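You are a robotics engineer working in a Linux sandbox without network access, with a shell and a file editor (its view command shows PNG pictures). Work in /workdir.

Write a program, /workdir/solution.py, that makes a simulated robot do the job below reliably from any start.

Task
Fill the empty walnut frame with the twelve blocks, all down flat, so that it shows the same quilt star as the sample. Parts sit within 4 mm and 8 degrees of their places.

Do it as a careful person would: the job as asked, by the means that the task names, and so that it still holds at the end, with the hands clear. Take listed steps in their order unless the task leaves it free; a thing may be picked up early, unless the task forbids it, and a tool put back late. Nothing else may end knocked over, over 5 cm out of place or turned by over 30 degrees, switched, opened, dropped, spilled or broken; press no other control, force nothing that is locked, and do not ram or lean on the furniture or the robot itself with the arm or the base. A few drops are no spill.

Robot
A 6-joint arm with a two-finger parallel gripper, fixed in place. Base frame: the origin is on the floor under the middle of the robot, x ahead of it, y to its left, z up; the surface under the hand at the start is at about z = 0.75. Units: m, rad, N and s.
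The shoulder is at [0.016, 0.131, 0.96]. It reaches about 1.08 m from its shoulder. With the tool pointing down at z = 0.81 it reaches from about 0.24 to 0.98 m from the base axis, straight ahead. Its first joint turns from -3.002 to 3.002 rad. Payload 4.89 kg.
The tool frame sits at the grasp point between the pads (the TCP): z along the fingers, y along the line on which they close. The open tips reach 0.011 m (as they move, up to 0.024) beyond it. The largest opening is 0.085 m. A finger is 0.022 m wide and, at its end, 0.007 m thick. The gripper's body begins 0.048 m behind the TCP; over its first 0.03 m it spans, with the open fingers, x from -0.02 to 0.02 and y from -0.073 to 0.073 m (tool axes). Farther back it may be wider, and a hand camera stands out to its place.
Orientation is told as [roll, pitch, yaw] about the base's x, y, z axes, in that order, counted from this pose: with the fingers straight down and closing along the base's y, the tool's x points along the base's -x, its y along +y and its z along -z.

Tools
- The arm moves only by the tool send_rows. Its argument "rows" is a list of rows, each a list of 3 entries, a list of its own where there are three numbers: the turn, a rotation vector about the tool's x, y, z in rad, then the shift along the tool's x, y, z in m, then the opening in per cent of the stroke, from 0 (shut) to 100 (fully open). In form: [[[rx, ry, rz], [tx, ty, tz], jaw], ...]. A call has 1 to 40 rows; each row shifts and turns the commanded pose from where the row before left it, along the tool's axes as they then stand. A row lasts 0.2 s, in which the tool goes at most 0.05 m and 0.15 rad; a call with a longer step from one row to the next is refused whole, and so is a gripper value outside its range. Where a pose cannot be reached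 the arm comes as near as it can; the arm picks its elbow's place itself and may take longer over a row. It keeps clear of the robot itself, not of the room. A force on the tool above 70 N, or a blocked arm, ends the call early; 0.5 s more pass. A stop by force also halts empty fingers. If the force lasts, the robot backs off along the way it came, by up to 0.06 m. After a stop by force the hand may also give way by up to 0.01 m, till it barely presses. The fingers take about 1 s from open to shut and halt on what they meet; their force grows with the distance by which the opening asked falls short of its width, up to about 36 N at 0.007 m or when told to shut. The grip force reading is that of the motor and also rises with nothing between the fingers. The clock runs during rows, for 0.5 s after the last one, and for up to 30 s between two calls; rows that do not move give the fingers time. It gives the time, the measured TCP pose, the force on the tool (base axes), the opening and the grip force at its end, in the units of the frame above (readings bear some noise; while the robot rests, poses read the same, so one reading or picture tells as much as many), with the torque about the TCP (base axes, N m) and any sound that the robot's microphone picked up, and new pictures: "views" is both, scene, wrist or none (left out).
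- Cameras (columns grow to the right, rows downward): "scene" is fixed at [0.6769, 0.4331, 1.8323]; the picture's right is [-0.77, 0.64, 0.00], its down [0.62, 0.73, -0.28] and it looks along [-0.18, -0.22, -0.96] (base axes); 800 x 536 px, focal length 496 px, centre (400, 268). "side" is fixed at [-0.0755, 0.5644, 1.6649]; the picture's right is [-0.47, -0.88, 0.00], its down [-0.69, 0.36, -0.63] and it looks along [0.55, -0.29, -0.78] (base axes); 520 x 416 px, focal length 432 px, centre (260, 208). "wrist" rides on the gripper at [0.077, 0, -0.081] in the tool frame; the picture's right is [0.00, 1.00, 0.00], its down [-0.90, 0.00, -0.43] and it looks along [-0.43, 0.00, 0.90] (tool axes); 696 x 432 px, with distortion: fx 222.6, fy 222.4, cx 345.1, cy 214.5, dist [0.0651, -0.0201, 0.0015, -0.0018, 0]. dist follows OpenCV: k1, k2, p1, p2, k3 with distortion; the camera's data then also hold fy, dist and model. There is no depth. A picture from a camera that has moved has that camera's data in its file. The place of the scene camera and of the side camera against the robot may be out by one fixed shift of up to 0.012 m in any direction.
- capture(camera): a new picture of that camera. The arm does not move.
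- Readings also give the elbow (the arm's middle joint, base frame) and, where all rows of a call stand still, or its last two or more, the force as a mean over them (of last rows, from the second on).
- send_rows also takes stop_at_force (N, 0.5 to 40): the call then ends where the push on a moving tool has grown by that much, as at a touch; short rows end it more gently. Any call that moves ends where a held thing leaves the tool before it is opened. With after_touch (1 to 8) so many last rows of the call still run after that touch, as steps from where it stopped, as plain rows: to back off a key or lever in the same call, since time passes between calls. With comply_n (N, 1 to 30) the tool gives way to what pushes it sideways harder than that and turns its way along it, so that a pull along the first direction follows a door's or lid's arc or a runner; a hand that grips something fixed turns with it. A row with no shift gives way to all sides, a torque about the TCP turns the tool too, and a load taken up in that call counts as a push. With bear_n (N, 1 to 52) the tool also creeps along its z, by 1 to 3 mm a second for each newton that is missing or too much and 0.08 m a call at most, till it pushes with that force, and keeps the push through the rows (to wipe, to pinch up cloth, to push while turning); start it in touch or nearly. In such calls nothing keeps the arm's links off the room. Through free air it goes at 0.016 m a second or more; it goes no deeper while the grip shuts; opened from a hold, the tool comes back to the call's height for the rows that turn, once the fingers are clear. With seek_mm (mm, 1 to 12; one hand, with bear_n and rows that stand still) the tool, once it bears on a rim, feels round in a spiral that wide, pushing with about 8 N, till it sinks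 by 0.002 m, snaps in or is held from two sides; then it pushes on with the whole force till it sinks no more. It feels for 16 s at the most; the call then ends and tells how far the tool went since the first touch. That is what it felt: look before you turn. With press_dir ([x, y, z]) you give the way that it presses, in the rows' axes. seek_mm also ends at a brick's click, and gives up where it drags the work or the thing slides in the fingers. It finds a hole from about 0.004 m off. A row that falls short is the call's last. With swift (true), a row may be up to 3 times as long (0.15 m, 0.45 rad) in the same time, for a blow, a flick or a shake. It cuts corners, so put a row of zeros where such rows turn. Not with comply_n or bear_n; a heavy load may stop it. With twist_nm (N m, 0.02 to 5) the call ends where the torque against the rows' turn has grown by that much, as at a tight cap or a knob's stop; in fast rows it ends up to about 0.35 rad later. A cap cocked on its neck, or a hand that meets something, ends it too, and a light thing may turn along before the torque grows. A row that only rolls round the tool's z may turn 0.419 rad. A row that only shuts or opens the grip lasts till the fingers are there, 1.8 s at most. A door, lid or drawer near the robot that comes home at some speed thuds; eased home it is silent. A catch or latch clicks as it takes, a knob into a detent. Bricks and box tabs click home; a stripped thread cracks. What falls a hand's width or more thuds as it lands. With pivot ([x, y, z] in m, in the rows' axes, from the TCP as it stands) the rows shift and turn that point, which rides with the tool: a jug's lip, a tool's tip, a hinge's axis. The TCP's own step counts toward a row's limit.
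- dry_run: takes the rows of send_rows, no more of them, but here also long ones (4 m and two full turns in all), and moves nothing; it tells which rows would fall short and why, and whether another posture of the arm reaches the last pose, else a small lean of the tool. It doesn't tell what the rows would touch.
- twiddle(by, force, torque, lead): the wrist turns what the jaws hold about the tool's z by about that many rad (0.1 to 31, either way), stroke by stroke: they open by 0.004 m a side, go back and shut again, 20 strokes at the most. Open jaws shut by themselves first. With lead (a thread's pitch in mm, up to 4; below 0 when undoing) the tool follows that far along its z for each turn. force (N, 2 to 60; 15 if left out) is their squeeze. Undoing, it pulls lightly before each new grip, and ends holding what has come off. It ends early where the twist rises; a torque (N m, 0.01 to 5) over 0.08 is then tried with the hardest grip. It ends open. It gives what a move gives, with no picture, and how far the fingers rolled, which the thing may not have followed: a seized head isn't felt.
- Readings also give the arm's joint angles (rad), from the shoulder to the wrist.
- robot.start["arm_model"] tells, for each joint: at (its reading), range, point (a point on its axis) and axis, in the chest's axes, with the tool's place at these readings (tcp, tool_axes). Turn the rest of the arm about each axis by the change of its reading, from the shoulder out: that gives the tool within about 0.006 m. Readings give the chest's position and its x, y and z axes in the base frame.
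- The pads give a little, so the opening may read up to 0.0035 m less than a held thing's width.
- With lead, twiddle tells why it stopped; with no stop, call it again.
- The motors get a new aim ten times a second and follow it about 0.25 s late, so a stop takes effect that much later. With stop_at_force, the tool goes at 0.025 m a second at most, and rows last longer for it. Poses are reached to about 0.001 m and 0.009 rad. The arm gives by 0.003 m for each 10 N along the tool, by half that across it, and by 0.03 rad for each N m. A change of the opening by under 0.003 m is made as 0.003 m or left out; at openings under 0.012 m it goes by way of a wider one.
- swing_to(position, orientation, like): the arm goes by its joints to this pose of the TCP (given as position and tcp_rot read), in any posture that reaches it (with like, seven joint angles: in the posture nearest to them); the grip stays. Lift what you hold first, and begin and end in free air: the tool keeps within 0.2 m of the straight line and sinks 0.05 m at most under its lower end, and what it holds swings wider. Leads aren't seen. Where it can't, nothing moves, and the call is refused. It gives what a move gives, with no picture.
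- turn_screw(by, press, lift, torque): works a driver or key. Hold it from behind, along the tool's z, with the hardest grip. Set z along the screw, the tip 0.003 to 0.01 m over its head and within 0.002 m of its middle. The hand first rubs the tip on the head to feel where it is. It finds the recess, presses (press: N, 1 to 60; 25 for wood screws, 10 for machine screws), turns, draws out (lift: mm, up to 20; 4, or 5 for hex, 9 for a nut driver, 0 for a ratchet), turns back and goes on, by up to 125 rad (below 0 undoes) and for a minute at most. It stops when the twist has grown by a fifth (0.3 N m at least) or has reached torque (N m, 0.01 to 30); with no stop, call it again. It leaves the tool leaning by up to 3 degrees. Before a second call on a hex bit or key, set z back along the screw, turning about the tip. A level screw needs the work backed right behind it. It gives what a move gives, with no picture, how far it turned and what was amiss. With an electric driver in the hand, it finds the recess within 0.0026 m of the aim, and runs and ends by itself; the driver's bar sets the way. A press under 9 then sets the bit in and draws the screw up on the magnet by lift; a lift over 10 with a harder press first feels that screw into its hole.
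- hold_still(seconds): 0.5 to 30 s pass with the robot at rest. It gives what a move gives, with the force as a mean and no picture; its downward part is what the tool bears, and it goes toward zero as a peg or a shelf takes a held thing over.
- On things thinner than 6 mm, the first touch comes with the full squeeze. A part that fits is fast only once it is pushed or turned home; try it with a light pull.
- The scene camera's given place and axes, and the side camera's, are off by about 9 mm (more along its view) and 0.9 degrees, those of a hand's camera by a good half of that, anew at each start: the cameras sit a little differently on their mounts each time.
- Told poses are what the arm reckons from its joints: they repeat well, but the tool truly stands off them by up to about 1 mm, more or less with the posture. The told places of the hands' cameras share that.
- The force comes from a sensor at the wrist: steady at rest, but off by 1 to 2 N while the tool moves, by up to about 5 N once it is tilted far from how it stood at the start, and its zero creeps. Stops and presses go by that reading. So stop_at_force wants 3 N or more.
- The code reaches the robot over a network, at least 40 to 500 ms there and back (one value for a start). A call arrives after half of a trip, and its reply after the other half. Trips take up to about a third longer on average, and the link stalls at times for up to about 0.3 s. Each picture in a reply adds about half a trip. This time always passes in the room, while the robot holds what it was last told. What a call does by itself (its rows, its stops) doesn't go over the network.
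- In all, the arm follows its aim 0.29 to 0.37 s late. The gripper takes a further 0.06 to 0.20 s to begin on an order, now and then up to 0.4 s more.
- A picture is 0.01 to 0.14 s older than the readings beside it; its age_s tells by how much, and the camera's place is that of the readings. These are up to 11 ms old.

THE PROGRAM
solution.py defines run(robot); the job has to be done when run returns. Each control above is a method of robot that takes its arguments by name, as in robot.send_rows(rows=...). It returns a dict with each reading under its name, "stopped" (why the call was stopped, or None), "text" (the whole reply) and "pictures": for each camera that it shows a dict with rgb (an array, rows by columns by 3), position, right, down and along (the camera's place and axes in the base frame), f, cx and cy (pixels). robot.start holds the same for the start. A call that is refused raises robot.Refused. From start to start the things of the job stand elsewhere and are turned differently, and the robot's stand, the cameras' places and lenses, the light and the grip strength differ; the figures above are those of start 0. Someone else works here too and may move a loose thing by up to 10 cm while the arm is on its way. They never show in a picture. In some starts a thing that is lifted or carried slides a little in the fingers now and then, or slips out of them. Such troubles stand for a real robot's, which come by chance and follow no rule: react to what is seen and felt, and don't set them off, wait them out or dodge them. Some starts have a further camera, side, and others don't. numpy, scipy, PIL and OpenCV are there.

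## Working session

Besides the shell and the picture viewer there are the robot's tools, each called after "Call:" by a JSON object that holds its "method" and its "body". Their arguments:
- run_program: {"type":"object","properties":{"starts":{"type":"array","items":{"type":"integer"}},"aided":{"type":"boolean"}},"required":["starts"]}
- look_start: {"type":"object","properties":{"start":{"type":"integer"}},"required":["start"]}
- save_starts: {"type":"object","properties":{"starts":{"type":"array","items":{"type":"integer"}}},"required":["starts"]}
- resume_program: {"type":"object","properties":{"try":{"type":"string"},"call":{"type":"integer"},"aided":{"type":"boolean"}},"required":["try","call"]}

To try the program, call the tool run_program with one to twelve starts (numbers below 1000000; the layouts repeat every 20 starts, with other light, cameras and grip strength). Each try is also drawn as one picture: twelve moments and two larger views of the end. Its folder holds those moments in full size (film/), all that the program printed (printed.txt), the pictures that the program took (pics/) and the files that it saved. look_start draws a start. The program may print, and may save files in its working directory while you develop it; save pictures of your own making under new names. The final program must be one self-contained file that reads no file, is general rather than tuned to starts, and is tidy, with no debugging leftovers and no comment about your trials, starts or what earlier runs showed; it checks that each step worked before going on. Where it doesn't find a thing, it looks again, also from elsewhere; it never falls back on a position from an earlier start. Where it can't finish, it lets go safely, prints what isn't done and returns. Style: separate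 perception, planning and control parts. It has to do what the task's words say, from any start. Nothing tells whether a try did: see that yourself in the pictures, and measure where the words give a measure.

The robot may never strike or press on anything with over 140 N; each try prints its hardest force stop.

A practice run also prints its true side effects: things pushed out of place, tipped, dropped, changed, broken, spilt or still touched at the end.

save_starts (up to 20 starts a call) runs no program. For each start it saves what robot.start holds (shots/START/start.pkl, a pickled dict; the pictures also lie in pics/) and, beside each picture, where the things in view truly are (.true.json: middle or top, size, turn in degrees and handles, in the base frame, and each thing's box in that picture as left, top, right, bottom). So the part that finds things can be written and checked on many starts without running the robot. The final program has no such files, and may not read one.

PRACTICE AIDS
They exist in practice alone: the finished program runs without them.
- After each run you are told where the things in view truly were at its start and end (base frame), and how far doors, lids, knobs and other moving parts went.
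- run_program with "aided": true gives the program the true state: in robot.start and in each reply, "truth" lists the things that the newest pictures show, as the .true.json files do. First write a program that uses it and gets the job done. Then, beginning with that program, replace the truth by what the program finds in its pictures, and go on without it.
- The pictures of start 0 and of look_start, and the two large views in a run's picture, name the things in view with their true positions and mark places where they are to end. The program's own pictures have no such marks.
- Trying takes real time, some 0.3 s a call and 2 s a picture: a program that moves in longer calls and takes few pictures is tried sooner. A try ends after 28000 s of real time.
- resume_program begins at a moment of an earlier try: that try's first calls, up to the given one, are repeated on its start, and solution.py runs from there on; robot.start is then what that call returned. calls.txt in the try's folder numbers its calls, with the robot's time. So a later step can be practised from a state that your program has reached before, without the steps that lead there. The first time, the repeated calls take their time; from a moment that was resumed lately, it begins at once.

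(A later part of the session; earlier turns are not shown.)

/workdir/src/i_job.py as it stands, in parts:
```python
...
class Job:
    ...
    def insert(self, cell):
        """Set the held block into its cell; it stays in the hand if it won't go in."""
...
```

Call:
{"method": "run_program", "body": {"starts": [102,103,104,105,106,107,108,109,110,111,112,113]}}

```text
start 102: the program ran to its end; ended at 598 s after 272 calls; force stops 0; side effects: none; picture: runs/025_start102/film.png
truly, at the start (base frame, m): walnut frame middle [0.747, 0.403, 0.76], turned 94.0 degrees; corner block middle [0.751, 0.559, 0.761], turned 10.0 degrees; star point block middle [0.618, 0.452, 0.761], turned 58.0 degrees; star point block middle [0.635, 0.083, 0.761], turned 5.0 degrees; corner block middle [0.588, 0.755, 0.761], turned -81.0 degrees; star point block middle [0.77, 0.224, 0.761], turned -171.0 degrees; star point block middle [0.746, 0.053, 0.761], turned -173.0 degrees; corner block middle [0.73, 0.145, 0.761], turned 27.0 degrees; star point block middle [0.618, 0.195, 0.761], turned 92.0 degrees; star point block middle [0.61, 0.606, 0.761], turned -115.0 degrees; corner block middle [0.644, 0.55, 0.761], turned -176.0 degrees; star point block middle [0.675, 0.635, 0.761], turned 42.0 degrees; star point block middle [0.816, 0.048, 0.761], turned -94.0 degrees
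truly, at the end (base frame, m): walnut frame middle [0.747, 0.403, 0.76], turned 93.0 degrees; corner block middle [0.691, 0.452, 0.773], turned 4.0 degrees; star point block middle [0.695, 0.381, 0.773], turned 93.0 degrees; star point block middle [0.761, 0.456, 0.773], turned 93.0 degrees; corner block middle [0.797, 0.459, 0.773], turned -87.0 degrees; star point block middle [0.768, 0.352, 0.773], turned -176.0 degrees; star point block middle [0.8, 0.388, 0.773], turned 4.0 degrees; corner block middle [0.803, 0.353, 0.773], turned 3.0 degrees; star point block middle [0.798, 0.424, 0.773], turned -86.0 degrees; star point block middle [0.693, 0.418, 0.773], turned -176.0 degrees; corner block middle [0.697, 0.347, 0.773], turned -177.0 degrees; star point block middle [0.725, 0.454, 0.773], turned 4.0 degrees; star point block middle [0.733, 0.349, 0.773], turned -86.0 degrees; badge back middle [0.87, 0.39, 0.753], turned -90.0 degrees; badge front middle [0.87, 0.47, 0.754], turned -90.0 degrees; badge back middle [0.93, 0.39, 0.753], turned -90.0 degrees
truly, parts that move: roller embosser folder turns from 0 (shut) to 110 (open) degrees: -0 at the start, -0 to -0 on the way, -0 at the end; roller embosser plate slides from 0 (shut) to 250 (open) mm: 0 at the start, 0 to 0 on the way, 0 at the end
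Done: the frame shows the sample's star.

start 103: the program ran to its end; ended at 589 s after 281 calls; force stops 0; side effects: none; picture: runs/025_start103/film.png
truly, at the start (base frame, m): walnut frame middle [0.63, 0.28, 0.76], turned -90.0 degrees; corner block middle [0.568, 0.528, 0.761], turned 36.0 degrees; star point block middle [0.501, 0.294, 0.761], turned -179.0 degrees; star point block middle [0.614, 0.068, 0.761], turned 11.0 degrees; corner block middle [0.686, 0.422, 0.761], turned 173.0 degrees; star point block middle [0.702, 0.036, 0.762], turned 60.0 degrees; star point block middle [0.546, 0.062, 0.761], turned -69.0 degrees; corner block middle [0.596, 0.146, 0.761], turned 177.0 degrees; star point block middle [0.49, 0.127, 0.761], turned -3.0 degrees; star point block middle [0.576, 0.424, 0.761], turned -150.0 degrees; corner block middle [0.51, 0.473, 0.761], turned 90.0 degrees; star point block middle [0.698, 0.51, 0.761], turned 37.0 degrees; star point block middle [0.761, -0.11, 0.761], turned 105.0 degrees; gift tag middle [0.753, 0.052, 0.751], turned -60.0 degrees; plain card middle [0.8, 0.18, 0.75], turned -90.0 degrees; roller embosser folder middle [0.85, -0.143, 0.8], turned to -0.0 degrees (shut 0.0, open 110.0)
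truly, at the end (base frame, m): walnut frame middle [0.63, 0.28, 0.76], turned -90.0 degrees; corner block middle [0.683, 0.227, 0.773], turned 0.0 degrees; star point block middle [0.577, 0.264, 0.773], turned 90.0 degrees; star point block middle [0.648, 0.333, 0.773], turned 90.0 degrees; corner block middle [0.577, 0.333, 0.773], turned -180.0 degrees; star point block middle [0.648, 0.228, 0.773], turned -179.0 degrees; star point block middle [0.682, 0.261, 0.773], turned 1.0 degrees; corner block middle [0.577, 0.227, 0.773], turned -180.0 degrees; star point block middle [0.613, 0.332, 0.773], turned 0.0 degrees; star point block middle [0.578, 0.298, 0.773], turned -179.0 degrees; corner block middle [0.683, 0.333, 0.773], turned 90.0 degrees; star point block middle [0.682, 0.297, 0.773], turned -90.0 degrees; star point block middle [0.613, 0.228, 0.773], turned -90.0 degrees; badge back middle [0.77, 0.29, 0.753], turned -90.0 degrees; badge front middle [0.77, 0.37, 0.754], turned -90.0 degrees; plain card middle [0.8, 0.18, 0.75], turned -90.0 degrees
truly, parts that move: roller embosser folder turns from 0 (shut) to 110 (open) degrees: -0 at the start, -0 to -0 on the way, -0 at the end; roller embosser plate slides from 0 (shut) to 250 (open) mm: 0 at the start, 0 to 0 on the way, 0 at the end
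Trying again, as the fingers have not got hold of a yellow block.
Done: the frame shows the sample's star.

start 104: the program ran to its end; ended at 533 s after 256 calls; force stops 0; side effects: none; picture: runs/025_start104/film.png
truly, at the start (base frame, m): walnut frame middle [0.756, 0.412, 0.76], turned 94.0 degrees; corner block middle [0.788, 0.533, 0.761], turned 179.0 degrees; star point block middle [0.651, 0.672, 0.761], turned -13.0 degrees; star point block middle [0.806, 0.156, 0.761], turned 119.0 degrees; corner block middle [0.705, 0.579, 0.761], turned 7.0 degrees; star point block middle [0.714, 0.082, 0.761], turned 124.0 degrees; star point block middle [0.804, 0.264, 0.761], turned -116.0 degrees; corner block middle [0.68, 0.022, 0.761], turned -102.0 degrees; star point block middle [0.683, 0.262, 0.761], turned 44.0 degrees; star point block middle [0.786, 0.595, 0.761], turned 3.0 degrees; corner block middle [0.644, 0.581, 0.761], turned 124.0 degrees; star point block middle [0.712, 0.652, 0.761], turned 31.0 degrees; star point block middle [0.824, 0.027, 0.761], turned -122.0 degrees
truly, at the end (base frame, m): walnut frame middle [0.756, 0.413, 0.76], turned 93.0 degrees; corner block middle [0.812, 0.363, 0.773], turned -177.0 degrees; star point block middle [0.808, 0.434, 0.773], turned -87.0 degrees; star point block middle [0.772, 0.466, 0.773], turned 94.0 degrees; corner block middle [0.707, 0.356, 0.773], turned 3.0 degrees; star point block middle [0.778, 0.361, 0.773], turned -176.0 degrees; star point block middle [0.703, 0.426, 0.773], turned -176.0 degrees; corner block middle [0.806, 0.468, 0.773], turned -87.0 degrees; star point block middle [0.705, 0.391, 0.773], turned 93.0 degrees; star point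 block middle [0.81, 0.398, 0.773], turned 4.0 degrees; corner block middle [0.7, 0.462, 0.773], turned 93.0 degrees; star point block middle [0.735, 0.464, 0.773], turned 3.0 degrees; star point block middle [0.742, 0.36, 0.773], turned -87.0 degrees; badge back middle [0.92, 0.39, 0.753], turned -90.0 degrees; badge front middle [0.92, 0.47, 0.754], turned -90.0 degrees; badge back middle [0.98, 0.39, 0.753], turned -90.0 degrees
truly, parts that move: roller embosser folder turns from 0 (shut) to 110 (open) degrees: -0 at the start, -0 to -0 on the way, -0 at the end; roller embosser plate slides from 0 (shut) to 250 (open) mm: 0 at the start, 0 to 0 on the way, 0 at the end
Done: the frame shows the sample's star.

start 105: the program ran to its end; ended at 570 s after 280 calls; force stops 0; side effects: none; picture: runs/025_start105/film.png
truly, at the start (base frame, m): walnut frame middle [0.729, 0.276, 0.76], turned -90.0 degrees; corner block middle [0.709, 0.451, 0.761], turned 76.0 degrees; star point block middle [0.662, 0.127, 0.761], turned 105.0 degrees; star point block middle [0.601, 0.237, 0.761], turned -25.0 degrees; corner block middle [0.656, 0.547, 0.761], turned 140.0 degrees; star point block middle [0.742, -0.058, 0.761], turned -32.0 degrees; star point block middle [0.757, 0.04, 0.761], turned -94.0 degrees; corner block middle [0.731, 0.129, 0.761], turned -144.0 degrees; star point block middle [0.795, 0.122, 0.761], turned -4.0 degrees; star point block middle [0.619, 0.485, 0.761], turned -174.0 degrees; corner block middle [0.755, 0.396, 0.761], turned -176.0 degrees; star point block middle [0.779, 0.602, 0.761], turned 19.0 degrees; star point block middle [0.694, 0.009, 0.761], turned 64.0 degrees
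truly, at the end (base frame, m): walnut frame middle [0.728, 0.276, 0.76], turned -90.0 degrees; corner block middle [0.781, 0.223, 0.773], turned 90.0 degrees; star point block middle [0.677, 0.257, 0.773], turned 91.0 degrees; star point block middle [0.747, 0.328, 0.773], turned 91.0 degrees; corner block middle [0.781, 0.329, 0.773], turned -179.0 degrees; star point block middle [0.781, 0.293, 0.773], turned -90.0 degrees; star point block middle [0.71, 0.223, 0.773], turned -89.0 degrees; corner block middle [0.675, 0.328, 0.773], turned -180.0 degrees; star point block middle [0.711, 0.328, 0.773], turned 0.0 degrees; star point block middle [0.676, 0.293, 0.773], turned -180.0 degrees; corner block middle [0.676, 0.222, 0.773], turned -179.0 degrees; star point block middle [0.746, 0.224, 0.773], turned -179.0 degrees; star point block middle [0.781, 0.257, 0.773], turned 1.0 degrees; badge back middle [0.87, 0.29, 0.753], turned -90.0 degrees; badge front middle [0.87, 0.37, 0.754], turned -90.0 degrees; plain card middle [0.9, 0.18, 0.75], turned -90.0 degrees
truly, parts that move: roller embosser folder turns from 0 (shut) to 110 (open) degrees: -0 at the start, -0 to -0 on the way, -0 at the end; roller embosser plate slides from 0 (shut) to 250 (open) mm: 0 at the start, 0 to 0 on the way, 0 at the end
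Done: the frame shows the sample's star.

start 106: the program ran to its end; ended at 595 s after 290 calls; force stops 0; side effects: none; picture: runs/025_start106/film.png
truly, at the start (base frame, m): walnut frame middle [0.601, 0.375, 0.76], turned 0.0 degrees; corner block middle [0.784, 0.287, 0.762], turned 169.0 degrees; star point block middle [0.546, 0.598, 0.761], turned -101.0 degrees; star point block middle [0.662, 0.005, 0.761], turned 157.0 degrees; corner block middle [0.638, 0.524, 0.761], turned -136.0 degrees; star point block middle [0.742, 0.347, 0.761], turned -98.0 degrees; star point block middle [0.746, 0.015, 0.761], turned 77.0 degrees; corner block middle [0.729, 0.193, 0.761], turned -167.0 degrees; star point block middle [0.604, 0.192, 0.761], turned -174.0 degrees; star point block middle [0.557, 0.697, 0.761], turned 38.0 degrees; corner block middle [0.739, 0.5, 0.761], turned -56.0 degrees; star point block middle [0.73, 0.674, 0.761], turned 162.0 degrees; star point block middle [0.617, 0.122, 0.761], turned -115.0 degrees; gift tag middle [0.832, 0.155, 0.751], turned -90.0 degrees
truly, at the end (base frame, m): walnut frame middle [0.602, 0.373, 0.76], turned -1.0 degrees; corner block middle [0.653, 0.425, 0.773], turned 179.0 degrees; star point block middle [0.619, 0.32, 0.773], turned 178.0 degrees; star point block middle [0.55, 0.391, 0.773], turned 179.0 degrees; corner block middle [0.547, 0.321, 0.773], turned 179.0 degrees; star point block middle [0.584, 0.426, 0.773], turned -1.0 degrees; star point block middle [0.653, 0.354, 0.773], turned -1.0 degrees; corner block middle [0.653, 0.319, 0.773], turned 179.0 degrees; star point block middle [0.548, 0.355, 0.773], turned 89.0 degrees; star point block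 middle [0.618, 0.426, 0.773], turned 89.0 degrees; corner block middle [0.549, 0.427, 0.773], turned -1.0 degrees; star point block middle [0.655, 0.39, 0.773], turned -91.0 degrees; star point block middle [0.583, 0.321, 0.773], turned -91.0 degrees; badge back middle [0.82, 0.39, 0.753], turned -90.0 degrees; badge front middle [0.82, 0.47, 0.754], turned -90.0 degrees; plain card middle [0.85, 0.293, 0.75], turned -78.0 degrees
truly, parts that move: roller embosser folder turns from 0 (shut) to 110 (open) degrees: -0 at the start, -0 to -0 on the way, -0 at the end; roller embosser plate slides from 0 (shut) to 250 (open) mm: 0 at the start, 0 to 0 on the way, 0 at the end
Done: the frame shows the sample's star.

start 107: the program ran to its end; ended at 625 s after 284 calls; force stops 0; side effects: none; picture: runs/025_start107/film.png
truly, at the start (base frame, m): walnut frame middle [0.734, 0.355, 0.76], turned -90.0 degrees; corner block middle [0.716, 0.191, 0.761], turned -118.0 degrees; star point block middle [0.764, 0.553, 0.761], turned -117.0 degrees; star point block middle [0.605, 0.334, 0.761], turned -43.0 degrees; corner block middle [0.618, 0.526, 0.761], turned 168.0 degrees; star point block middle [0.805, -0.056, 0.761], turned -93.0 degrees; star point block middle [0.787, 0.084, 0.761], turned 64.0 degrees; corner block middle [0.645, 0.127, 0.761], turned 84.0 degrees; star point block middle [0.868, 0.034, 0.761], turned -108.0 degrees; star point block middle [0.679, 0.483, 0.761], turned -60.0 degrees; corner block middle [0.582, 0.429, 0.761], turned -18.0 degrees; star point block middle [0.711, 0.615, 0.761], turned -26.0 degrees; star point block middle [0.741, -0.032, 0.761], turned -76.0 degrees
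truly, at the end (base frame, m): walnut frame middle [0.735, 0.354, 0.76], turned -90.0 degrees; corner block middle [0.682, 0.302, 0.773], turned -90.0 degrees; star point block middle [0.683, 0.337, 0.773], turned 90.0 degrees; star point block middle [0.716, 0.302, 0.773], turned -89.0 degrees; corner block middle [0.681, 0.407, 0.773], turned -180.0 degrees; star point block middle [0.716, 0.406, 0.773], turned 0.0 degrees; star point block middle [0.751, 0.407, 0.773], turned 90.0 degrees; corner block middle [0.788, 0.301, 0.773], turned 90.0 degrees; star point block middle [0.786, 0.372, 0.773], turned -89.0 degrees; star point block middle [0.682, 0.373, 0.773], turned -179.0 degrees; corner block middle [0.786, 0.408, 0.773], turned 0.0 degrees; star point block middle [0.752, 0.303, 0.773], turned -179.0 degrees; star point block middle [0.787, 0.337, 0.773], turned 0.0 degrees; badge back middle [0.87, 0.34, 0.753], turned -90.0 degrees; badge front middle [0.87, 0.42, 0.754], turned -90.0 degrees; badge back middle [0.93, 0.34, 0.753], turned -90.0 degrees
truly, parts that move: roller embosser folder turns from 0 (shut) to 110 (open) degrees: -0 at the start, -0 to -0 on the way, -0 at the end; roller embosser plate slides from 0 (shut) to 250 (open) mm: 0 at the start, 0 to 0 on the way, 0 at the end
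Done: the frame shows the sample's star.

start 108: the program ran to its end; ended at 589 s after 290 calls; force stops 0; side effects: none; picture: runs/025_start108/film.png
truly, at the start (base frame, m): walnut frame middle [0.73, 0.38, 0.76], turned -90.0 degrees; corner block middle [0.742, 0.546, 0.761], turned 71.0 degrees; star point block middle [0.64, 0.524, 0.761], turned 36.0 degrees; star point block middle [0.814, 0.086, 0.761], turned -45.0 degrees; corner block middle [0.589, 0.326, 0.761], turned 155.0 degrees; star point block middle [0.621, 0.181, 0.761], turned 132.0 degrees; star point block middle [0.64, -0.026, 0.761], turned -19.0 degrees; corner block middle [0.626, 0.047, 0.761], turned -67.0 degrees; star point block middle [0.685, 0.172, 0.761], turned 60.0 degrees; star point block middle [0.681, 0.619, 0.761], turned 34.0 degrees; corner block middle [0.761, 0.703, 0.761], turned 9.0 degrees; star point block middle [0.61, 0.385, 0.761], turned -8.0 degrees; star point block middle [0.79, 0.226, 0.761], turned -113.0 degrees
truly, at the end (base frame, m): walnut frame middle [0.73, 0.38, 0.76], turned -90.0 degrees; corner block middle [0.677, 0.433, 0.773], turned 90.0 degrees; star point block middle [0.711, 0.432, 0.773], turned 0.0 degrees; star point block middle [0.712, 0.327, 0.773], turned -90.0 degrees; corner block middle [0.677, 0.327, 0.773], turned 180.0 degrees; star point block middle [0.783, 0.398, 0.773], turned -89.0 degrees; star point block middle [0.782, 0.361, 0.773], turned 0.0 degrees; corner block middle [0.783, 0.327, 0.773], turned -90.0 degrees; star point block middle [0.678, 0.362, 0.773], turned 90.0 degrees; star point block middle [0.746, 0.432, 0.773], turned 90.0 degrees; corner block middle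 [0.782, 0.433, 0.773], turned 90.0 degrees; star point block middle [0.749, 0.327, 0.773], turned 179.0 degrees; star point block middle [0.677, 0.398, 0.773], turned -179.0 degrees; badge back middle [0.87, 0.39, 0.753], turned -90.0 degrees; badge front middle [0.87, 0.47, 0.754], turned -90.0 degrees; plain card middle [0.9, 0.28, 0.75], turned -90.0 degrees
truly, parts that move: roller embosser folder turns from 0 (shut) to 110 (open) degrees: -0 at the start, -0 to -0 on the way, -0 at the end; roller embosser plate slides from 0 (shut) to 250 (open) mm: 0 at the start, 0 to 0 on the way, 0 at the end
Done: the frame shows the sample's star.

start 109: the program ran to its end; ended at 741 s after 318 calls; force stops 0; side effects: none; picture: runs/025_start109/film.png
truly, at the start (base frame, m): walnut frame middle [0.694, 0.343, 0.76], turned 6.0 degrees; corner block middle [0.764, 0.584, 0.761], turned 0.0 degrees; star point block middle [0.759, 0.526, 0.761], turned 83.0 degrees; star point block middle [0.847, 0.214, 0.762], turned -156.0 degrees; corner block middle [0.642, 0.591, 0.761], turned 93.0 degrees; star point block middle [0.704, 0.032, 0.761], turned 27.0 degrees; star point block middle [0.75, 0.204, 0.761], turned -107.0 degrees; corner block middle [0.738, 0.141, 0.761], turned -32.0 degrees; star point block middle [0.631, 0.196, 0.761], turned 134.0 degrees; star point block middle [0.768, 0.469, 0.761], turned -101.0 degrees; corner block middle [0.584, 0.515, 0.761], turned -86.0 degrees; star point block middle [0.669, 0.515, 0.761], turned 60.0 degrees; star point block middle [0.784, 0.031, 0.761], turned 114.0 degrees; gift tag middle [0.882, 0.105, 0.751], turned -90.0 degrees
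truly, at the end (base frame, m): walnut frame middle [0.694, 0.343, 0.76], turned 6.0 degrees; corner block middle [0.741, 0.401, 0.773], turned 6.0 degrees; star point block middle [0.717, 0.293, 0.773], turned -174.0 degrees; star point block middle [0.748, 0.33, 0.773], turned 6.0 degrees; corner block middle [0.752, 0.296, 0.773], turned 95.0 degrees; star point block middle [0.744, 0.367, 0.773], turned -84.0 degrees; star point block middle [0.641, 0.355, 0.773], turned -174.0 degrees; corner block middle [0.636, 0.389, 0.773], turned 6.0 degrees; star point block middle [0.644, 0.319, 0.773], turned 96.0 degrees; star point block middle [0.682, 0.289, 0.773], turned -84.0 degrees; corner block middle [0.647, 0.285, 0.773], turned -84.0 degrees; star point block middle [0.67, 0.393, 0.773], turned 6.0 degrees; star point block middle [0.705, 0.397, 0.773], turned 96.0 degrees; badge back middle [0.87, 0.34, 0.753], turned -90.0 degrees; badge front middle [0.87, 0.42, 0.754], turned -90.0 degrees; plain card middle [0.9, 0.23, 0.75], turned -90.0 degrees
truly, parts that move: roller embosser folder turns from 0 (shut) to 110 (open) degrees: -0 at the start, -0 to -0 on the way, -0 at the end; roller embosser plate slides from 0 (shut) to 250 (open) mm: 0 at the start, 0 to 0 on the way, 0 at the end
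Trying again, as the fingers have not got hold of a red block.
Done: the frame shows the sample's star.

start 110: the program ran to its end; ended at 623 s after 301 calls; force stops 0; side effects: none; picture: runs/025_start110/film.png
truly, at the start (base frame, m): walnut frame middle [0.693, 0.322, 0.76], turned 8.0 degrees; corner block middle [0.612, 0.508, 0.761], turned 69.0 degrees; star point block middle [0.707, 0.479, 0.761], turned -169.0 degrees; star point block middle [0.603, -0.023, 0.761], turned 143.0 degrees; corner block middle [0.661, 0.612, 0.761], turned -91.0 degrees; star point block middle [0.791, 0.032, 0.761], turned -98.0 degrees; star point block middle [0.657, 0.114, 0.761], turned -68.0 degrees; corner block middle [0.798, 0.146, 0.761], turned -85.0 degrees; star point block middle [0.673, 0.183, 0.761], turned -70.0 degrees; star point block middle [0.598, 0.651, 0.761], turned 15.0 degrees; corner block middle [0.799, 0.462, 0.761], turned 48.0 degrees; star point block middle [0.724, 0.625, 0.761], turned 12.0 degrees; star point block middle [0.68, 0.037, 0.761], turned -30.0 degrees; gift tag middle [0.882, 0.105, 0.751], turned -90.0 degrees; roller embosser folder middle [0.95, -0.093, 0.8], turned to -0.0 degrees (shut 0.0, open 110.0); roller embosser plate middle [0.95, -0.09, 0.794], slid to 0.0 (shut 0.0, open 0.25)
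truly, at the end (base frame, m): walnut frame middle [0.694, 0.322, 0.76], turned 8.0 degrees; corner block middle [0.753, 0.276, 0.773], turned 98.0 degrees; star point block middle [0.644, 0.297, 0.773], turned 98.0 degrees; star point block middle [0.684, 0.268, 0.773], turned -82.0 degrees; corner block middle [0.739, 0.381, 0.773], turned -82.0 degrees; star point block middle [0.743, 0.345, 0.773], turned -82.0 degrees; star point block middle [0.639, 0.332, 0.773], turned -172.0 degrees; corner block middle [0.648, 0.262, 0.773], turned -82.0 degrees; star point block middle [0.719, 0.272, 0.773], turned -173.0 degrees; star point block middle [0.748, 0.31, 0.773], turned 8.0 degrees; corner block middle [0.634, 0.367, 0.773], turned 98.0 degrees; star point block middle [0.669, 0.371, 0.773], turned 8.0 degrees; star point block middle [0.705, 0.376, 0.773], turned 97.0 degrees; badge back middle [0.87, 0.34, 0.753], turned -90.0 degrees; badge front middle [0.87, 0.42, 0.754], turned -90.0 degrees; plain card middle [0.9, 0.23, 0.75], turned -90.0 degrees
truly, parts that move: roller embosser folder turns from 0 (shut) to 110 (open) degrees: -0 at the start, -0 to -0 on the way, -0 at the end; roller embosser plate slides from 0 (shut) to 250 (open) mm: 0 at the start, 0 to 0 on the way, 0 at the end
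Trying again, as the fingers have not got hold of a teal block.
Done: the frame shows the sample's star.

start 111: the program ran to its end; ended at 619 s after 291 calls; force stops 0; side effects: none; picture: runs/025_start111/film.png
truly, at the start (base frame, m): walnut frame middle [0.627, 0.357, 0.76], turned -83.0 degrees; corner block middle [0.579, 0.529, 0.761], turned 42.0 degrees; star point block middle [0.495, 0.429, 0.761], turned -39.0 degrees; star point block middle [0.504, -0.087, 0.761], turned 87.0 degrees; corner block middle [0.686, 0.513, 0.761], turned 177.0 degrees; star point block middle [0.761, 0.006, 0.761], turned -64.0 degrees; star point block middle [0.544, 0.181, 0.761], turned -40.0 degrees; corner block middle [0.619, 0.159, 0.761], turned -27.0 degrees; star point block middle [0.698, 0.228, 0.761], turned 3.0 degrees; star point block middle [0.505, 0.546, 0.761], turned -175.0 degrees; corner block middle [0.629, 0.592, 0.761], turned 65.0 degrees; star point block middle [0.525, 0.627, 0.761], turned -140.0 degrees; star point block middle [0.491, 0.245, 0.761], turned 34.0 degrees; thank you stamp middle [0.76, -0.26, 0.783], turned -90.0 degrees; roller embosser folder middle [0.85, -0.093, 0.8], turned to -0.0 degrees (shut 0.0, open 110.0); roller embosser plate middle [0.85, -0.09, 0.794], slid to 0.0 (shut 0.0, open 0.25)
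truly, at the end (base frame, m): walnut frame middle [0.628, 0.357, 0.76], turned -83.0 degrees; corner block middle [0.568, 0.403, 0.773], turned 7.0 degrees; star point block middle [0.578, 0.334, 0.773], turned 97.0 degrees; star point block middle [0.619, 0.303, 0.773], turned -82.0 degrees; corner block middle [0.582, 0.298, 0.773], turned 97.0 degrees; star point block middle [0.678, 0.383, 0.773], turned -82.0 degrees; star point block middle [0.682, 0.346, 0.773], turned 9.0 degrees; corner block middle [0.687, 0.312, 0.773], turned 7.0 degrees; star point block middle [0.604, 0.407, 0.773], turned 8.0 degrees; star point block middle [0.574, 0.368, 0.773], turned -173.0 degrees; corner block middle [0.673, 0.417, 0.773], turned 97.0 degrees; star point block middle [0.653, 0.307, 0.773], turned -172.0 degrees; star point block middle [0.639, 0.411, 0.773], turned 97.0 degrees; badge back middle [0.77, 0.34, 0.753], turned -90.0 degrees; badge front middle [0.77, 0.42, 0.754], turned -90.0 degrees; badge back middle [0.83, 0.34, 0.753], turned -90.0 degrees
truly, parts that move: roller embosser folder turns from 0 (shut) to 110 (open) degrees: -0 at the start, -0 to -0 on the way, -0 at the end; roller embosser plate slides from 0 (shut) to 250 (open) mm: 0 at the start, 0 to 0 on the way, 0 at the end
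Done: the frame shows the sample's star.

start 112: the program ran to its end; ended at 590 s after 271 calls; force stops 0; side effects: none; picture: runs/025_start112/film.png
truly, at the start (base frame, m): walnut frame middle [0.63, 0.43, 0.76], turned -90.0 degrees; corner block middle [0.496, 0.412, 0.761], turned 168.0 degrees; star point block middle [0.588, 0.567, 0.761], turned 68.0 degrees; star point block middle [0.711, 0.228, 0.761], turned 118.0 degrees; corner block middle [0.532, 0.681, 0.761], turned -101.0 degrees; star point block middle [0.628, 0.231, 0.761], turned -24.0 degrees; star point block middle [0.533, 0.202, 0.761], turned -150.0 degrees; corner block middle [0.698, 0.302, 0.761], turned -101.0 degrees; star point block middle [0.512, 0.037, 0.761], turned -7.0 degrees; star point block middle [0.685, 0.596, 0.761], turned 53.0 degrees; corner block middle [0.508, 0.572, 0.761], turned 4.0 degrees; star point block middle [0.611, 0.688, 0.761], turned -50.0 degrees; star point block middle [0.555, 0.138, 0.761], turned -89.0 degrees
truly, at the end (base frame, m): walnut frame middle [0.63, 0.43, 0.76], turned -90.0 degrees; corner block middle [0.577, 0.377, 0.773], turned 180.0 degrees; star point block middle [0.577, 0.412, 0.773], turned 90.0 degrees; star point block middle [0.649, 0.482, 0.773], turned 91.0 degrees; corner block middle [0.683, 0.377, 0.773], turned -90.0 degrees; star point block middle [0.648, 0.378, 0.773], turned 180.0 degrees; star point block middle [0.682, 0.412, 0.773], turned 0.0 degrees; corner block middle [0.683, 0.483, 0.773], turned 180.0 degrees; star point block middle [0.612, 0.483, 0.773], turned 0.0 degrees; star point block middle [0.578, 0.448, 0.773], turned -180.0 degrees; corner block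 middle [0.577, 0.483, 0.773], turned 0.0 degrees; star point block middle [0.682, 0.448, 0.773], turned -90.0 degrees; star point block middle [0.613, 0.378, 0.773], turned -90.0 degrees; badge back middle [0.77, 0.44, 0.753], turned -90.0 degrees; badge front middle [0.77, 0.52, 0.754], turned -90.0 degrees; plain card middle [0.8, 0.33, 0.75], turned -90.0 degrees
truly, parts that move: roller embosser folder turns from 0 (shut) to 110 (open) degrees: -0 at the start, -0 to -0 on the way, -0 at the end; roller embosser plate slides from 0 (shut) to 250 (open) mm: 0 at the start, 0 to 0 on the way, 0 at the end
Done: the frame shows the sample's star.

start 113: the program ran to its end; ended at 596 s after 294 calls; force stops 0; side effects: none; picture: runs/025_start113/film.png
truly, at the start (base frame, m): walnut frame middle [0.78, 0.31, 0.76], turned -1.0 degrees; corner block middle [0.837, 0.434, 0.761], turned -15.0 degrees; star point block middle [0.687, 0.478, 0.761], turned -167.0 degrees; star point block middle [0.802, 0.155, 0.761], turned -152.0 degrees; corner block middle [0.775, 0.609, 0.761], turned 173.0 degrees; star point block middle [0.892, -0.087, 0.761], turned -112.0 degrees; star point block middle [0.729, 0.157, 0.761], turned -161.0 degrees; corner block middle [0.694, 0.061, 0.761], turned -138.0 degrees; star point block middle [0.676, -0.013, 0.761], turned 1.0 degrees; star point block middle [0.643, 0.383, 0.761], turned 109.0 degrees; corner block middle [0.759, 0.482, 0.761], turned -71.0 degrees; star point block middle [0.789, 0.547, 0.761], turned -154.0 degrees; star point block middle [0.827, -0.082, 0.761], turned 152.0 degrees
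truly, at the end (base frame, m): walnut frame middle [0.78, 0.31, 0.76], turned -1.0 degrees; corner block middle [0.726, 0.259, 0.773], turned -91.0 degrees; star point block middle [0.727, 0.295, 0.773], turned 89.0 degrees; star point block middle [0.832, 0.291, 0.773], turned 0.0 degrees; corner block middle [0.834, 0.362, 0.773], turned 179.0 degrees; star point block middle [0.832, 0.328, 0.773], turned -91.0 degrees; star point block middle [0.728, 0.33, 0.773], turned 179.0 degrees; corner block middle [0.831, 0.256, 0.773], turned 179.0 degrees; star point block middle [0.763, 0.364, 0.773], turned -1.0 degrees; star point block middle [0.799, 0.363, 0.773], turned 90.0 degrees; corner block middle [0.728, 0.364, 0.773], turned -91.0 degrees; star point block middle [0.797, 0.257, 0.773], turned 179.0 degrees; star point block middle [0.762, 0.258, 0.773], turned -91.0 degrees; badge back middle [0.92, 0.29, 0.753], turned -90.0 degrees; badge front middle [0.92, 0.37, 0.754], turned -90.0 degrees; badge back middle [0.98, 0.29, 0.753], turned -90.0 degrees
truly, parts that move: roller embosser folder turns from 0 (shut) to 110 (open) degrees: -0 at the start, -0 to -0 on the way, -0 at the end; roller embosser plate slides from 0 (shut) to 250 (open) mm: 0 at the start, 0 to 0 on the way, 0 at the end
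Done: the frame shows the sample's star.
```

```bash
cd /workdir; ls runs/025_start102 runs/025_start102/film; cat runs/025_start102/printed.txt | cut -c1-200; ls dev; python3 -c "
from PIL import Image
print(Image.open('runs/025_start102/film.png').size)"
```

```text
runs/025_start102:
calls.txt
film
film.png
pics
printed.txt
solution.py

runs/025_start102/film:
00_0s.png
01_32s.png
02_58s.png
03_99s.png
04_127s.png
05_158s.png
06_203s.png
07_254s.png
08_316s.png
09_397s.png
10_491s.png
11_598s.png
Done: the frame shows the sample's star.
build.sh
c.png
c2.png
calls.py
cast.npy
col.py
common.py
crop.py
d.png
ed.py
final.sh
free_new.txt
free_old.txt
held_new.txt
held_old.txt
mont.py
mounts.pkl
ms0.png
ms1.png
ms2.png
ms3.png
ms4.png
mw0.png
mw1.png
mw2.png
mw3.png
mw4.png
prep_010_start41.pkl
prep_010_start49.pkl
prep_011_start40.pkl
prep_011_start45.pkl
prep_012_start53.pkl
prep_013_start62.pkl
prep_013_start64.pkl
prep_013_start66.pkl
prep_013_start67.pkl
prep_013_start68.pkl
rect.py
rp.py
sh.py
sol.py
sp1.pkl
sp2.pkl
stage.sh
stage_drop.sh
summ.py
t1.py
t2.py
t3.py
t4.py
t5.py
t6.py
t_blocks.py
t_c5.py
t_cal.py
t_cal2.py
t_cal3.py
t_cal4.py
t_cast.py
t_cast2.py
t_cast3.py
t_close.py
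t_dims.py
t_free.py
t_h2.py
t_h3.py
t_h4.py
t_hcases.py
t_held.py
t_hstat.py
t_m2.py
t_mask.py
t_mem.py
t_miss.py
t_paint.py
t_plan.py
t_prep.py
t_q.py
t_q2.py
t_red.py
t_red2.py
t_rel.py
t_replay.py
t_room.py
t_s2.py
t_s3.py
t_s4.py
t_sample.py
t_sp2.py
t_spots.py
t_y.py
z_dev.py
z_drop.py
(1280, 1000)
```

View /workdir/runs/025_start109/film.png

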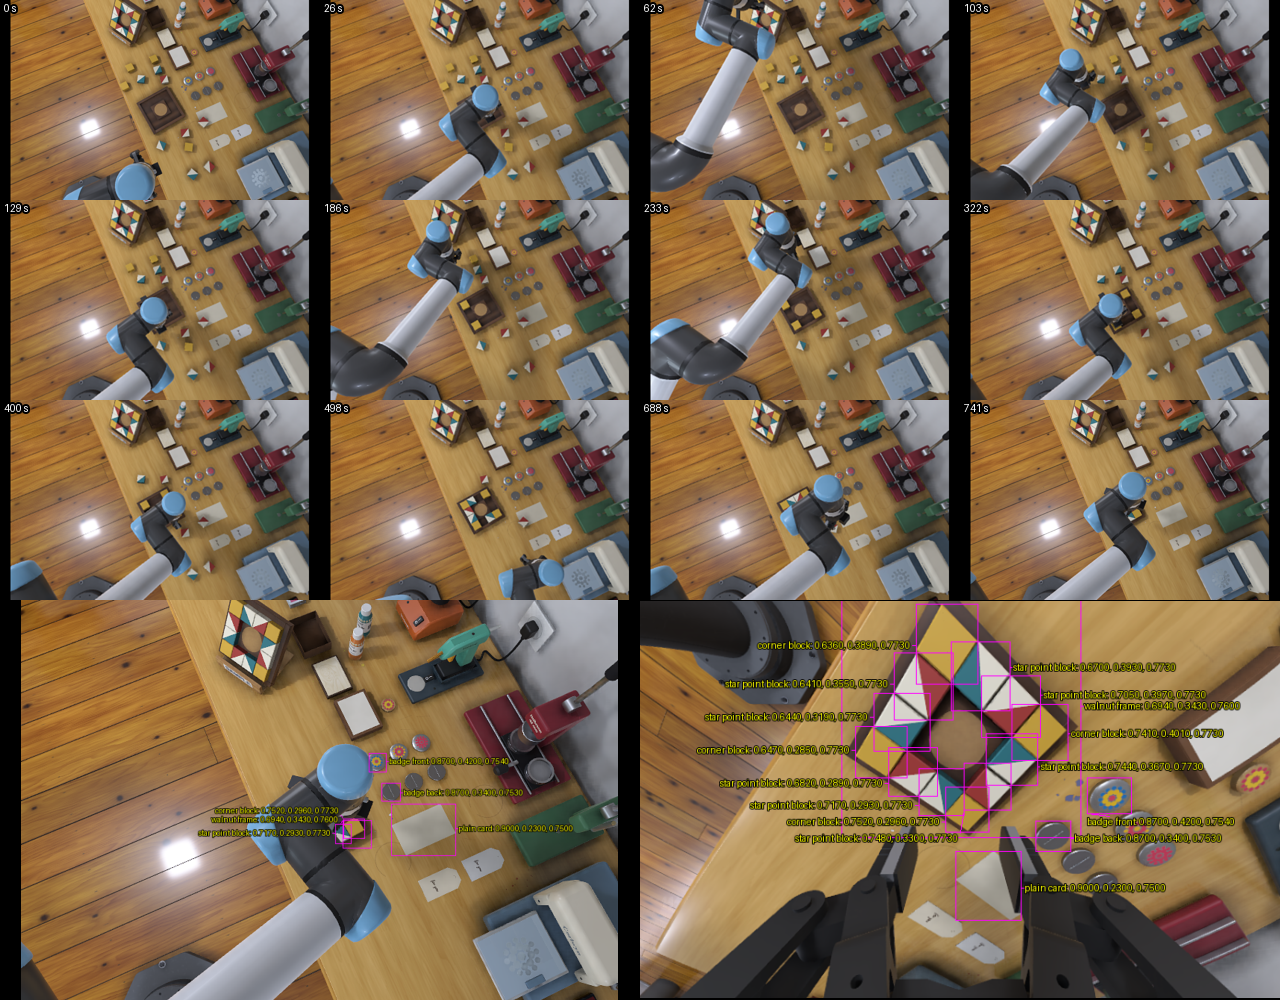

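```bash
cd /workdir; cat > dev/check.py <<'EOF'
import numpy as np, sys
def check(name, text):
    v=np.array(text.split(),float).reshape(13,3); f=v[0]; a=np.radians(f[2])
    R=np.array([[np.cos(a),-np.sin(a)],[np.sin(a),np.cos(a)]])
    loc=(v[1:,:2]-f[:2])@R; cell=np.round(loc/35-.5)+.5
    err=np.linalg.norm(loc-35*cell,axis=1); ang=(v[1:,2]-f[2]+45)%90-45
    ok=len({tuple(c) for c in cell})==12
    corner=[0,3,6,9]; ok&=all((abs(cell[i])==1.5).all() for i in corner)
    # each star point, turned back to the +x side: cell and heading, by colour group
    sig=[]
    for i in range(12):
        if i in corner: continue
        c=cell[i]; k=int(np.round(np.arctan2(c[1],c[0])/(np.pi/2)))
        side=np.sign(-np.sin(k*np.pi/2)*c[0]+np.cos(k*np.pi/2)*c[1])
        sig.append((int(side),int(np.round((v[1+i,2]-f[2])/90-k))%4))
    print(name,'cells ok' if ok else 'BAD','max mm %.1f'%err.max(),'max deg %.0f'%abs(ang).max(),sig[0::2][:0],''.join('+' if s>0 else '-' for s,_ in sig),sorted(set(sig)))
for line in open(sys.argv[1]):
    n,t=line.split(':'); check(n,t)
EOF
cat > dev/e025.txt <<'EOF'
102: 747 403 93 691 452 4 695 381 93 761 456 93 797 459 -87 768 352 -176 800 388 4 803 353 3 798 424 -86 693 418 -176 697 347 -177 725 454 4 733 349 -86
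103: 630 280 -90 683 227 0 577 264 90 648 333 90 577 333 -180 648 228 -179 682 261 1 577 227 -180 613 332 0 578 298 -179 683 333 90 682 297 -90 613 228 -90
104: 756 413 93 812 363 -177 808 434 -87 772 466 94 707 356 3 778 361 -176 703 426 -176 806 468 -87 705 391 93 810 398 4 700 462 93 735 464 3 742 360 -87
105: 728 276 -90 781 223 90 677 257 91 747 328 91 781 329 -179 781 293 -90 710 223 -89 675 328 -180 711 328 0 676 293 -180 676 222 -179 746 224 -179 781 257 1
106: 602 373 -1 653 425 179 619 320 178 550 391 179 547 321 179 584 426 -1 653 354 -1 653 319 179 548 355 89 618 426 89 549 427 -1 655 390 -91 583 321 -91
107: 735 354 -90 682 302 -90 683 337 90 716 302 -89 681 407 -180 716 406 0 751 407 90 788 301 90 786 372 -89 682 373 -179 786 408 0 752 303 -179 787 337 0
108: 730 380 -90 677 433 90 711 432 0 712 327 -90 677 327 180 783 398 -89 782 361 0 783 327 -90 678 362 90 746 432 90 782 433 90 749 327 179 677 398 -179
109: 694 343 6 741 401 6 717 293 -174 748 330 6 752 296 95 744 367 -84 641 355 -174 636 389 6 644 319 96 682 289 -84 647 285 -84 670 393 6 705 397 96
110: 694 322 8 753 276 98 644 297 98 684 268 -82 739 381 -82 743 345 -82 639 332 -172 648 262 -82 719 272 -173 748 310 8 634 367 98 669 371 8 705 376 97
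111: 628 357 -83 568 403 7 578 334 97 619 303 -82 582 298 97 678 383 -82 682 346 9 687 312 7 604 407 8 574 368 -173 673 417 97 653 307 -172 639 411 97
112: 630 430 -90 577 377 180 577 412 90 649 482 91 683 377 -90 648 378 180 682 412 0 683 483 180 612 483 0 578 448 -180 577 483 0 682 448 -90 613 378 -90
113: 780 310 -1 726 259 -91 727 295 89 832 291 0 834 362 179 832 328 -91 728 330 179 831 256 179 763 364 -1 799 363 90 728 364 -91 797 257 179 762 258 -91
EOF
python3 dev/check.py dev/e025.txt
ls runs/025_start102/pics | head -30 | tr '\n' ' '; ls runs/025_start102/pics | tail -4
cat > dev/pairs.py <<'EOF'
import sys,glob,cv2,numpy as np
sys.path.insert(0,'/workdir')
rows=[]
for d in sorted(glob.glob(f'/workdir/runs/{sys.argv[1]}_start*')):
    ps=sorted(glob.glob(d+'/pics/*wrist*.png'))
    a=cv2.imread(ps[int(sys.argv[2])])[10:290,200:500]; b=cv2.imread(ps[-1])[10:290,200:500]
    t=cv2.resize(np.hstack([a,b]),None,fx=.75,fy=.75,interpolation=cv2.INTER_AREA)
    cv2.putText(t,d.split('start')[-1],(4,18),0,.6,(255,0,255),2); rows.append(t)
while len(rows)%3: rows.append(rows[0]*0)
cv2.imwrite('/workdir/dev/c.png',np.vstack([np.hstack(rows[i:i+3]) for i in range(0,len(rows),3)]))
EOF
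python3 dev/pairs.py 025 11
```

```text
102 cells ok max mm 1.8 max deg 1 [] +-+-+-+- [(-1, 0), (1, 3)]
103 cells ok max mm 1.6 max deg 1 [] +-+-+-+- [(-1, 0), (1, 3)]
104 cells ok max mm 1.9 max deg 1 [] +-+-+-+- [(-1, 0), (1, 3)]
105 cells ok max mm 2.1 max deg 1 [] +-+-+-+- [(-1, 0), (1, 3)]
106 cells ok max mm 2.5 max deg 1 [] +-+-+-+- [(-1, 0), (1, 3)]
107 cells ok max mm 2.1 max deg 1 [] +-+-+-+- [(-1, 0), (1, 3)]
108 cells ok max mm 1.6 max deg 1 [] +-+-+-+- [(-1, 0), (1, 3)]
109 cells ok max mm 1.2 max deg 1 [] +-+-+-+- [(-1, 0), (1, 3)]
110 cells ok max mm 2.0 max deg 1 [] +-+-+-+- [(-1, 0), (1, 3)]
111 cells ok max mm 2.2 max deg 2 [] +-+-+-+- [(-1, 0), (1, 3)]
112 cells ok max mm 1.6 max deg 1 [] +-+-+-+- [(-1, 0), (1, 3)]
113 cells ok max mm 1.6 max deg 1 [] +-+-+-+- [(-1, 0), (1, 3)]
000_scene.json 000_scene.png 000_side.json 000_side.png 000_wrist.json 000_wrist.png 004_wrist.json 004_wrist.png 007_wrist.json 007_wrist.png 010_wrist.json 010_wrist.png 013_wrist.json 013_wrist.png 016_wrist.json 016_wrist.png 019_wrist.json 019_wrist.png 021_wrist.json 021_wrist.png 024_wrist.json 024_wrist.png 027_wrist.json 027_wrist.png 031_wrist.json 031_wrist.png 033_wrist.json 033_wrist.png 039_wrist.json 039_wrist.png 312_wrist.json
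312_wrist.png
314_wrist.json
314_wrist.png
```

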